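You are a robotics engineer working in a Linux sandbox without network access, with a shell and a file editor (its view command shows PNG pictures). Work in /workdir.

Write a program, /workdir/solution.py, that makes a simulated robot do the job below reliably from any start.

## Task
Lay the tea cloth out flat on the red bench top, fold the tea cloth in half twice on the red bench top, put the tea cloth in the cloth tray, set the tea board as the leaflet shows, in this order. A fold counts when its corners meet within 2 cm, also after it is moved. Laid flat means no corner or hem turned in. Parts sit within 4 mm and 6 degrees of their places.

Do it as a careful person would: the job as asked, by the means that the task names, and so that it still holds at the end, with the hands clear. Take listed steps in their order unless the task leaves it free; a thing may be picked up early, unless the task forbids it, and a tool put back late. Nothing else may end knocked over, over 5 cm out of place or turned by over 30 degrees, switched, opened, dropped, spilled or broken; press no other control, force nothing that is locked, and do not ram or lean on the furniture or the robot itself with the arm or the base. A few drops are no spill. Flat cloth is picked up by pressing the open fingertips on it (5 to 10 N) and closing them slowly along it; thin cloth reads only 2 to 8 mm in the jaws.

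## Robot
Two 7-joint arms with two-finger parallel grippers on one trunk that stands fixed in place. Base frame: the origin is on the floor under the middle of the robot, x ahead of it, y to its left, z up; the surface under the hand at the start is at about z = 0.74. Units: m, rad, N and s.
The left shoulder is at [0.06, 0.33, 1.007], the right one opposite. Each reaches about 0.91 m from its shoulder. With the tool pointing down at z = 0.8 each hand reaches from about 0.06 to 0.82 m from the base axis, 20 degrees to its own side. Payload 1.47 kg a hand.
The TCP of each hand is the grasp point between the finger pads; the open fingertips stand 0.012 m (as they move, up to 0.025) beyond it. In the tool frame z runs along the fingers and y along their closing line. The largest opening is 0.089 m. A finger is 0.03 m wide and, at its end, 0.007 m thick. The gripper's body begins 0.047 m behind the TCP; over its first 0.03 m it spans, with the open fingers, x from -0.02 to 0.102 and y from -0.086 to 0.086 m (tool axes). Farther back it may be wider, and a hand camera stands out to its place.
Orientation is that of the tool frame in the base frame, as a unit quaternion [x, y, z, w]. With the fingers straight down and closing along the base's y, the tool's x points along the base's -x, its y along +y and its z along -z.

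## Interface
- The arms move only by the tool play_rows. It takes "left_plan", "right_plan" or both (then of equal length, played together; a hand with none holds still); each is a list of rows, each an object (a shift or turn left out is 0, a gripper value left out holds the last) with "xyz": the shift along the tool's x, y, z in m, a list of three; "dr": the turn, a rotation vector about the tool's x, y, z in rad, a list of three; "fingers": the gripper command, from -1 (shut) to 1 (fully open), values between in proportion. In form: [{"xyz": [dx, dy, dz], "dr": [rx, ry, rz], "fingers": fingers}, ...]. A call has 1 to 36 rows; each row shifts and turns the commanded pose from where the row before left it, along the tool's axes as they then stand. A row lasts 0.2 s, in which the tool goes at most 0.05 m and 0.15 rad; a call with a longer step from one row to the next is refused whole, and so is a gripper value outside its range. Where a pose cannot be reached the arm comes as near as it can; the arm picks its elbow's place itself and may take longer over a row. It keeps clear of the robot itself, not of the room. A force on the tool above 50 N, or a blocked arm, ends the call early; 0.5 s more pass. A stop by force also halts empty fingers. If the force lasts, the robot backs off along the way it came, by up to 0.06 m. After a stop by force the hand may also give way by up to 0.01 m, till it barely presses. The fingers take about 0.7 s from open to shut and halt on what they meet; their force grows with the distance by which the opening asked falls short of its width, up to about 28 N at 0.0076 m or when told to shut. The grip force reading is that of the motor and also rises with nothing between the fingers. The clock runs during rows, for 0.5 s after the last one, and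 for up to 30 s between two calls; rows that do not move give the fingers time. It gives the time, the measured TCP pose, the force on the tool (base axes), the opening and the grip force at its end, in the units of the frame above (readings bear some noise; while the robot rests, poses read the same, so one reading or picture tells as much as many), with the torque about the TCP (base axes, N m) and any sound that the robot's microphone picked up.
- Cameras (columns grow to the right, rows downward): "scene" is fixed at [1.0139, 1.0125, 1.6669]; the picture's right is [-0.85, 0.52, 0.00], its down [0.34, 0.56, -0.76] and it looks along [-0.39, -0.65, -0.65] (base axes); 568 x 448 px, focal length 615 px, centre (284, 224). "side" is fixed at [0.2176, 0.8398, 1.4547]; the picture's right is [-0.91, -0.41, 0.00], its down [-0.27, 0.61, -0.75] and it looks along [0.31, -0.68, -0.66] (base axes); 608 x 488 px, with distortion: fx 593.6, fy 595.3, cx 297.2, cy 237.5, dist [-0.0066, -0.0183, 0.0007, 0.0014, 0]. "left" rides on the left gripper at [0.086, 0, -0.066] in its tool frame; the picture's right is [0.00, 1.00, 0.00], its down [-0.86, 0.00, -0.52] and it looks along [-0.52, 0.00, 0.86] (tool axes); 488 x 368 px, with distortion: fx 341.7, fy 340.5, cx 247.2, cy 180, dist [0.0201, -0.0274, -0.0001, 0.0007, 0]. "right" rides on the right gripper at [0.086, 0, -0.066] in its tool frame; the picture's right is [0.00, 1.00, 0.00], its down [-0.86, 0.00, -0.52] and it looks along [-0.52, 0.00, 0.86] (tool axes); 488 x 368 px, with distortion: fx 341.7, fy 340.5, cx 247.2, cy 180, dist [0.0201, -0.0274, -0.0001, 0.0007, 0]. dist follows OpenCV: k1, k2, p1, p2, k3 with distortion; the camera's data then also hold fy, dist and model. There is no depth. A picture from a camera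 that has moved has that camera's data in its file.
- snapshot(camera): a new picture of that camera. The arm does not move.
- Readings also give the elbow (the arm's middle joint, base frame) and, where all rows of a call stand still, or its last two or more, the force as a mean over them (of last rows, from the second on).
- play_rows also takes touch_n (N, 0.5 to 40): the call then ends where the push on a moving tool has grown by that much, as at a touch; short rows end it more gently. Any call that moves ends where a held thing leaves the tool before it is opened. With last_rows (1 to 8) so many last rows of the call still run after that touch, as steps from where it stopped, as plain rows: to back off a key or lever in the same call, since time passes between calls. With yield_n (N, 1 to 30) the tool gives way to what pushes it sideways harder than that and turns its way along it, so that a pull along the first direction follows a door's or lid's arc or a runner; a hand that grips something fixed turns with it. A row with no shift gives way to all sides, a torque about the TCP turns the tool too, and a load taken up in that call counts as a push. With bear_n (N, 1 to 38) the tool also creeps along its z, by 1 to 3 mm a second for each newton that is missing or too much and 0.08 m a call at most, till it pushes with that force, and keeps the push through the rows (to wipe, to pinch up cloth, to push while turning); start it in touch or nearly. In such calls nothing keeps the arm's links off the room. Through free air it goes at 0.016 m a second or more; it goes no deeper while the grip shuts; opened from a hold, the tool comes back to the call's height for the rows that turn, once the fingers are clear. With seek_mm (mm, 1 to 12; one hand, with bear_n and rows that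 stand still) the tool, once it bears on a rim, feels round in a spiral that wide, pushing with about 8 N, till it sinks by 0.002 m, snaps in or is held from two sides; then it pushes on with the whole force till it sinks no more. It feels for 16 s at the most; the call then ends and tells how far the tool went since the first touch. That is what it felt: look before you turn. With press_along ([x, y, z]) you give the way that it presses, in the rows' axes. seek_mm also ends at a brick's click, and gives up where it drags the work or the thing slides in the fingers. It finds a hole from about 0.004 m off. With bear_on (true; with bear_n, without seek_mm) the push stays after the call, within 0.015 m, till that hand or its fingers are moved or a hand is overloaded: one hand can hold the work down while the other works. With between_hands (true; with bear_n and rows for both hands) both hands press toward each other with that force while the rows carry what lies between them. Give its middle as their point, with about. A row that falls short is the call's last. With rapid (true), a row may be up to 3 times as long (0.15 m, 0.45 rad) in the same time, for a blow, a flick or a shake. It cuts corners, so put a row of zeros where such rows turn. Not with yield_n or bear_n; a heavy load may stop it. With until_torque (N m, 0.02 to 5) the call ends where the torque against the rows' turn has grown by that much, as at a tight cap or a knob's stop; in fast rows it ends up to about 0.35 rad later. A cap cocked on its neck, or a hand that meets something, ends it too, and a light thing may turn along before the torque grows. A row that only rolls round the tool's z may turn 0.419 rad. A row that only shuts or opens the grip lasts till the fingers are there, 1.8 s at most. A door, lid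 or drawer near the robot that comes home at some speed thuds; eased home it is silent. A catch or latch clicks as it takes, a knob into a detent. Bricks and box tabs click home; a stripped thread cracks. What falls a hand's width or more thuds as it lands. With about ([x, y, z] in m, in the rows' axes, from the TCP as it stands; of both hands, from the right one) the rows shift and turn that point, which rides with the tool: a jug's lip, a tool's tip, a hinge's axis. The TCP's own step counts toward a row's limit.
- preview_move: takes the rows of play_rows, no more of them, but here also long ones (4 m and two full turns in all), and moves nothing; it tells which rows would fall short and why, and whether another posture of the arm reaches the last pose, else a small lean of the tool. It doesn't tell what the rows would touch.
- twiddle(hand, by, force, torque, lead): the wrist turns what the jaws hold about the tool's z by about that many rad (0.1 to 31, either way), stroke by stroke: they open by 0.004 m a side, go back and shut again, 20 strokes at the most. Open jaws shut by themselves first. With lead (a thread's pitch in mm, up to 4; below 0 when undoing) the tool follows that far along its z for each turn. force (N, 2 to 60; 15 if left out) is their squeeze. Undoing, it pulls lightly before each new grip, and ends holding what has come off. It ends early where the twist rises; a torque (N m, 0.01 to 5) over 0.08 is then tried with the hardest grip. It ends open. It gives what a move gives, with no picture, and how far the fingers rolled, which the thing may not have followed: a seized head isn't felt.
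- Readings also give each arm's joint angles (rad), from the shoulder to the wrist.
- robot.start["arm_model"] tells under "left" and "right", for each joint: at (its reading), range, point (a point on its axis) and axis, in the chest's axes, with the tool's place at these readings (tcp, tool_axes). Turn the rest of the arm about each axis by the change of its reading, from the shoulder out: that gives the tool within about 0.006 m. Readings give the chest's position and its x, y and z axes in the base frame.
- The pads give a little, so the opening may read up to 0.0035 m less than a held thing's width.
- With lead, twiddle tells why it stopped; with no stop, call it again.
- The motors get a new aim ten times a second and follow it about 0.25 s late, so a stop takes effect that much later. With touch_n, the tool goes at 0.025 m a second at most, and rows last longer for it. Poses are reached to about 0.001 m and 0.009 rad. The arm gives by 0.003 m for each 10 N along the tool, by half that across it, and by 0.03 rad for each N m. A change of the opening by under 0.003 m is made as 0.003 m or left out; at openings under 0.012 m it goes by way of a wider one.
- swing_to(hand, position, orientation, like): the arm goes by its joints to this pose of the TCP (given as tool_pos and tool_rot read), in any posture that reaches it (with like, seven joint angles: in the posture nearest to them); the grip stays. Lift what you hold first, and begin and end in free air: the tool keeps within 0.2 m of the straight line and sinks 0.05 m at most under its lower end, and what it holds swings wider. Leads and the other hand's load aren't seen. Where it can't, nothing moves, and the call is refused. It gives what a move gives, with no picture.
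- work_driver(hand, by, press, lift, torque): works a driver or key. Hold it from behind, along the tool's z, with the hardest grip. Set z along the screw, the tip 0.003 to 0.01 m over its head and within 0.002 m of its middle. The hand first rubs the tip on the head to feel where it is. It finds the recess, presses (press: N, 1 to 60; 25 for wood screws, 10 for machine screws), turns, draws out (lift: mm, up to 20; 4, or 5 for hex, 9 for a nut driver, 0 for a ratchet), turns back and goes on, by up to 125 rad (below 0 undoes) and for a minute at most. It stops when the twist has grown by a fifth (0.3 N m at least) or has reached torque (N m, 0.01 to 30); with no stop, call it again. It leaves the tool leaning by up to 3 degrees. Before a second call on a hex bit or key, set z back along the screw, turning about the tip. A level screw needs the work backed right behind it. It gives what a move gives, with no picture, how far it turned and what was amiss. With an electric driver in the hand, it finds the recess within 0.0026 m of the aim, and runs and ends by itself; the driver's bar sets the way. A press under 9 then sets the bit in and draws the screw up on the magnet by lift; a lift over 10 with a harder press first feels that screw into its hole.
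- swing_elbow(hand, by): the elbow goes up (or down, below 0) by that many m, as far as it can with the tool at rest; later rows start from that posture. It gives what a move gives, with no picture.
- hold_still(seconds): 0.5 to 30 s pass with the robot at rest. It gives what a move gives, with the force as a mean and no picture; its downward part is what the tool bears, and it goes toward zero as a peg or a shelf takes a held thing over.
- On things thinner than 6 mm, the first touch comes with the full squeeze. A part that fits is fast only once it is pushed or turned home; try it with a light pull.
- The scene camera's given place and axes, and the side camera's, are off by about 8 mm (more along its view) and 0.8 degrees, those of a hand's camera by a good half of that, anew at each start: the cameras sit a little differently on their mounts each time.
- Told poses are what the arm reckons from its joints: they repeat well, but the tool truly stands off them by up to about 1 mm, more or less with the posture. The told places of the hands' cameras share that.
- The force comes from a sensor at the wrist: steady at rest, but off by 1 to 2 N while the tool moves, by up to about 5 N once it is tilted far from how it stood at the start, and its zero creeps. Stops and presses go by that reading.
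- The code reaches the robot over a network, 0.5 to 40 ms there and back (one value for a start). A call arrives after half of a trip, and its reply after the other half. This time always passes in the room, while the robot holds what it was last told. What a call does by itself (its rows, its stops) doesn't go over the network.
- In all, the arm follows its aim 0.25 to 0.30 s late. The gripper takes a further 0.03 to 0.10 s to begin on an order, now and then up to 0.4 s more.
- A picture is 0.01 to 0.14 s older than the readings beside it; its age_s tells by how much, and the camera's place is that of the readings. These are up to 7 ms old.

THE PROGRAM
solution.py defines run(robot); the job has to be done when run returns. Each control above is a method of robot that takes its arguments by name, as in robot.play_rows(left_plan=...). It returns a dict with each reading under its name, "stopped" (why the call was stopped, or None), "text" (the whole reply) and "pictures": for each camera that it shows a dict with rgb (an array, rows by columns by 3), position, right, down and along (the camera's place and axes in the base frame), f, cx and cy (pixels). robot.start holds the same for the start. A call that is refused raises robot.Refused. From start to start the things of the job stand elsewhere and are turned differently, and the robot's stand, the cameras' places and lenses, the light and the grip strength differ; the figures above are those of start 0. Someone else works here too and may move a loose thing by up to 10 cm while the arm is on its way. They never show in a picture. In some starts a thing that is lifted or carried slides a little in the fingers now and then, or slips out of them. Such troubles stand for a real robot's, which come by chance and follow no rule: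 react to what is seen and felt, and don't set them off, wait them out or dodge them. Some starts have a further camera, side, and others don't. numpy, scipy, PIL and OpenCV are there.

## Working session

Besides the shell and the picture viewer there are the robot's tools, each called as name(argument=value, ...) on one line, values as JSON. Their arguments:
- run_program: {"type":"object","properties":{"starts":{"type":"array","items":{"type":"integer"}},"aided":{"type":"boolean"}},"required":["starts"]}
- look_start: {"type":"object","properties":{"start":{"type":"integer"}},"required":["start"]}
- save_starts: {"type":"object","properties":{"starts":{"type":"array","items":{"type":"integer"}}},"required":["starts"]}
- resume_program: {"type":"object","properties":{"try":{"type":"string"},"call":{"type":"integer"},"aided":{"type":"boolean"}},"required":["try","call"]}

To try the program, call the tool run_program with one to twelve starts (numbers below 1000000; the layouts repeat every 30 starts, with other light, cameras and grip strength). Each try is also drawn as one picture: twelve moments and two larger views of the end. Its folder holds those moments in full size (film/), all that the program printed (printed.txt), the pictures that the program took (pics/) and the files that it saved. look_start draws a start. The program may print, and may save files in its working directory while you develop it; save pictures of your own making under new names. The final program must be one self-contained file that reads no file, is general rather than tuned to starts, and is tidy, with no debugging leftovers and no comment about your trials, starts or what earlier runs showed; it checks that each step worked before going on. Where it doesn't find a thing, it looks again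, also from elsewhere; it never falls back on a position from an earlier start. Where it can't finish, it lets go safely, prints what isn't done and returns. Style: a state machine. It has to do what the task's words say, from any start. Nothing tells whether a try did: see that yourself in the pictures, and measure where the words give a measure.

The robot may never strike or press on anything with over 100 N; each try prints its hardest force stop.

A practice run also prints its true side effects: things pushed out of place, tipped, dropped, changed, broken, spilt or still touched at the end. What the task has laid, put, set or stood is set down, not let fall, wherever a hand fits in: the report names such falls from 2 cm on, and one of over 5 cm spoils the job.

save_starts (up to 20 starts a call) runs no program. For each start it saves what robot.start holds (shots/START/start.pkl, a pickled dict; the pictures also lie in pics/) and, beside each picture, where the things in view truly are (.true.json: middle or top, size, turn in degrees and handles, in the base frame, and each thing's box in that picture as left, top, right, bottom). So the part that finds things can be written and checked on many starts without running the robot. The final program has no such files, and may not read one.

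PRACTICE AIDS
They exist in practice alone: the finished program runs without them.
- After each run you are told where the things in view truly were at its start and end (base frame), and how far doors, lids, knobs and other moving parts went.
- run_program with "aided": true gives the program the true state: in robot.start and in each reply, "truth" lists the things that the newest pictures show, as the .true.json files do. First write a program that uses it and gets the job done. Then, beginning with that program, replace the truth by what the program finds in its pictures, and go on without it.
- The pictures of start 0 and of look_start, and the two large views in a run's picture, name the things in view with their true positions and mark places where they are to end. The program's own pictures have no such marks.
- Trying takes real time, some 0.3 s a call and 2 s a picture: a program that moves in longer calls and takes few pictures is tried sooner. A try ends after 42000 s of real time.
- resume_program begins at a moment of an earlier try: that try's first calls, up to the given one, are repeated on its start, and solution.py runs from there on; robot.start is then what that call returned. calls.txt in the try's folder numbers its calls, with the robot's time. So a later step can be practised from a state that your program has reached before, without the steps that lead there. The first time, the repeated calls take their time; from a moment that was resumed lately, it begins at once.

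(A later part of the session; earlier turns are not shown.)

View /workdir/view/a.png

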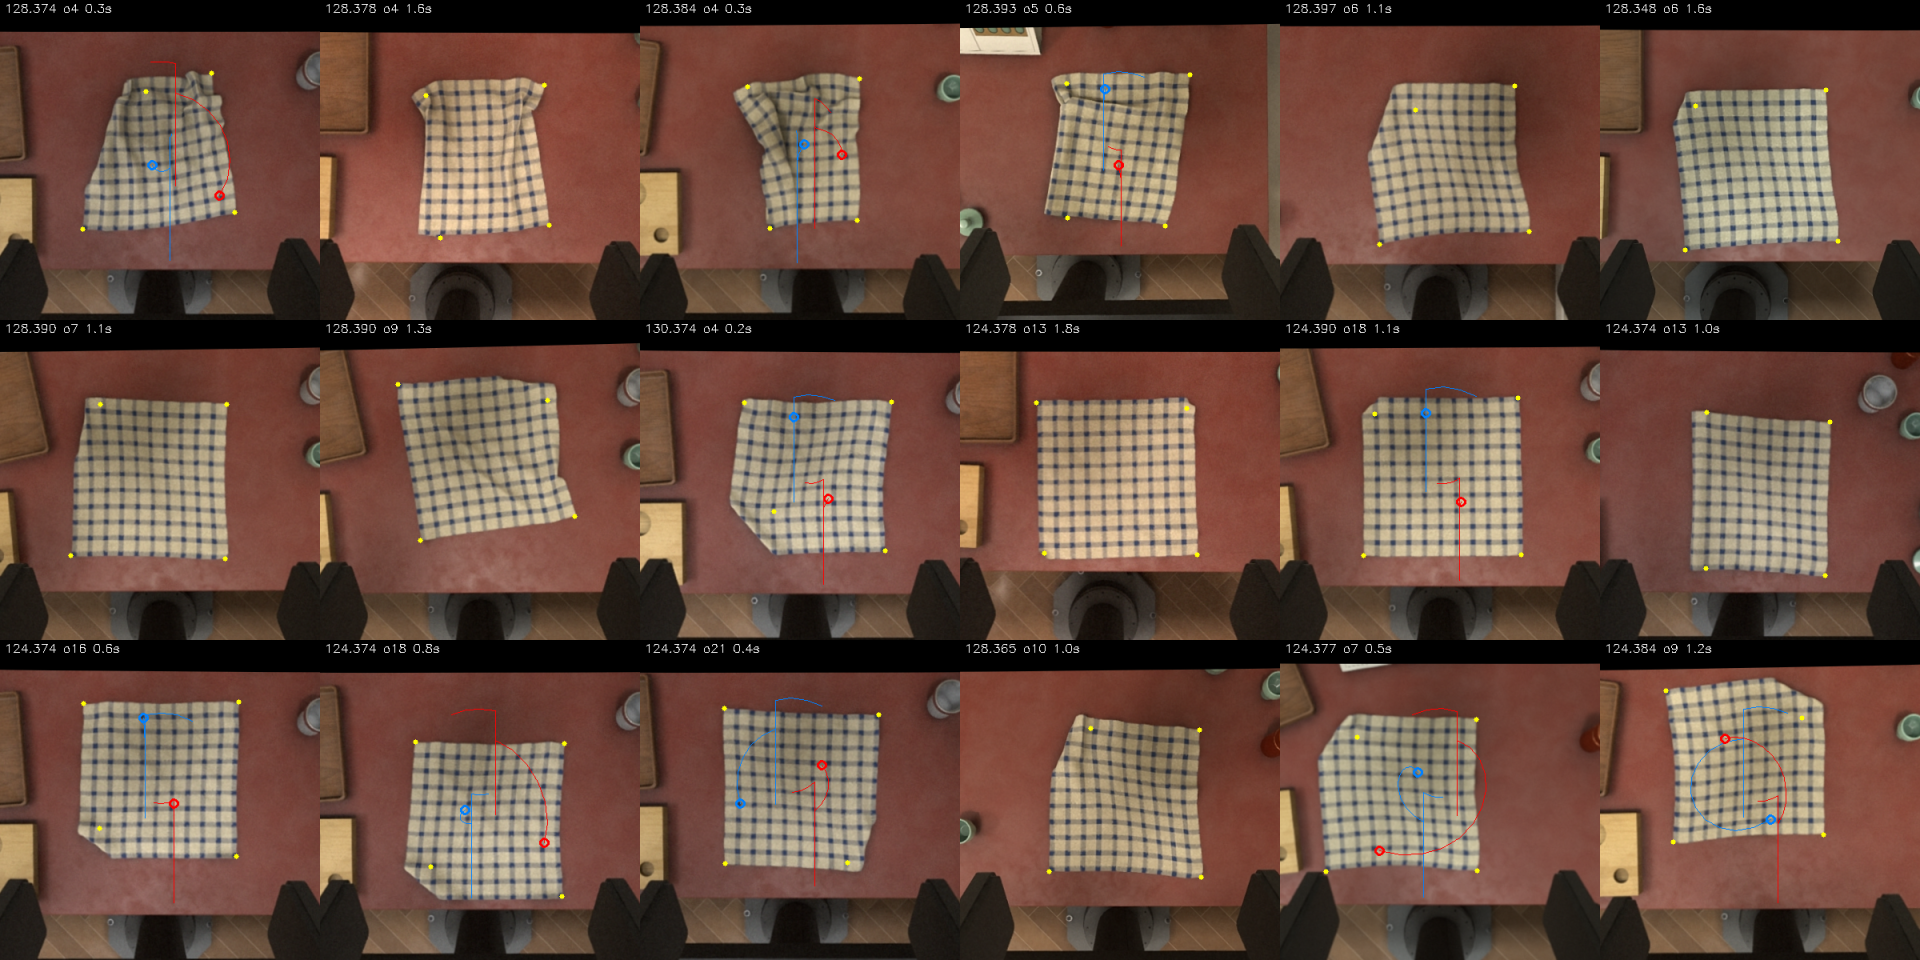

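```bash
cd /workdir; ls dev; wc dev/m_*.py
```

```text
base0.py
chk1.py
chk2.py
chk3.py
clr.py
cols.sh
cshots.py
cz.py
dr.py
dr2.py
e1.py
e10.py
e11.py
e12.py
e13.py
e14.py
e15.py
e16.py
e17.py
e18.py
e19.py
e2.py
e20.py
e21.py
e22.py
e23.py
e24.py
e25.py
e26.py
e26_good.py
e27.py
e28.py
e29.py
e3.py
e30.py
e31.py
e32.py
e33.py
e34.py
e4.py
e40.py
e41.py
e42.py
e43.py
e44.py
e45.py
e46.py
e47.py
e48.py
e49.py
e5.py
e6.py
e7.py
e8.py
e9.py
ed.py
edge.py
final.py
first.sh
fl.sh
flat.py
folds.py
gab.py
gab2.py
head.py
heaps.py
held.py
hems.py
hemveto.py
hl.py
hs.py
hs2.py
hs3.py
hv.py
kite.py
last.sh
lay.py
layers.py
ld.py
lib.py
m_arm.py
m_bench.py
m_cloth.py
m_geo.py
m_job.py
m_parts.py
m_view.py
mk.sh
mock.py
mock2.py
mock3.py
mont.py
mounts071.pkl
names.py
old_cloth.py
osh.sh
pairfit.py
pairfit2.py
pairfit3.py
pairs.py
phase.py
pics.sh
plan_tow.py
policy.py
rows.sh
sc.py
seq.sh
show.sh
sl.sh
spine.py
sq.sh
stows.py
stretch.py
t1.py
t2.py
tipshow.py
top.py
topc.py
tracks.py
trk2.py
tuck.py
variant.txt
virt.py
vis0.py
x_cloth.py
x_dbg.py
x_truth.py
zoom.py
   139    774   7065 dev/m_arm.py
   360   2766  22040 dev/m_bench.py
   823   6096  48149 dev/m_cloth.py
   153    810   5750 dev/m_geo.py
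   239   1116  11004 dev/m_job.py
   273   1900  15669 dev/m_parts.py
   101    622   5110 dev/m_view.py
  2088  14084 114787 total
```

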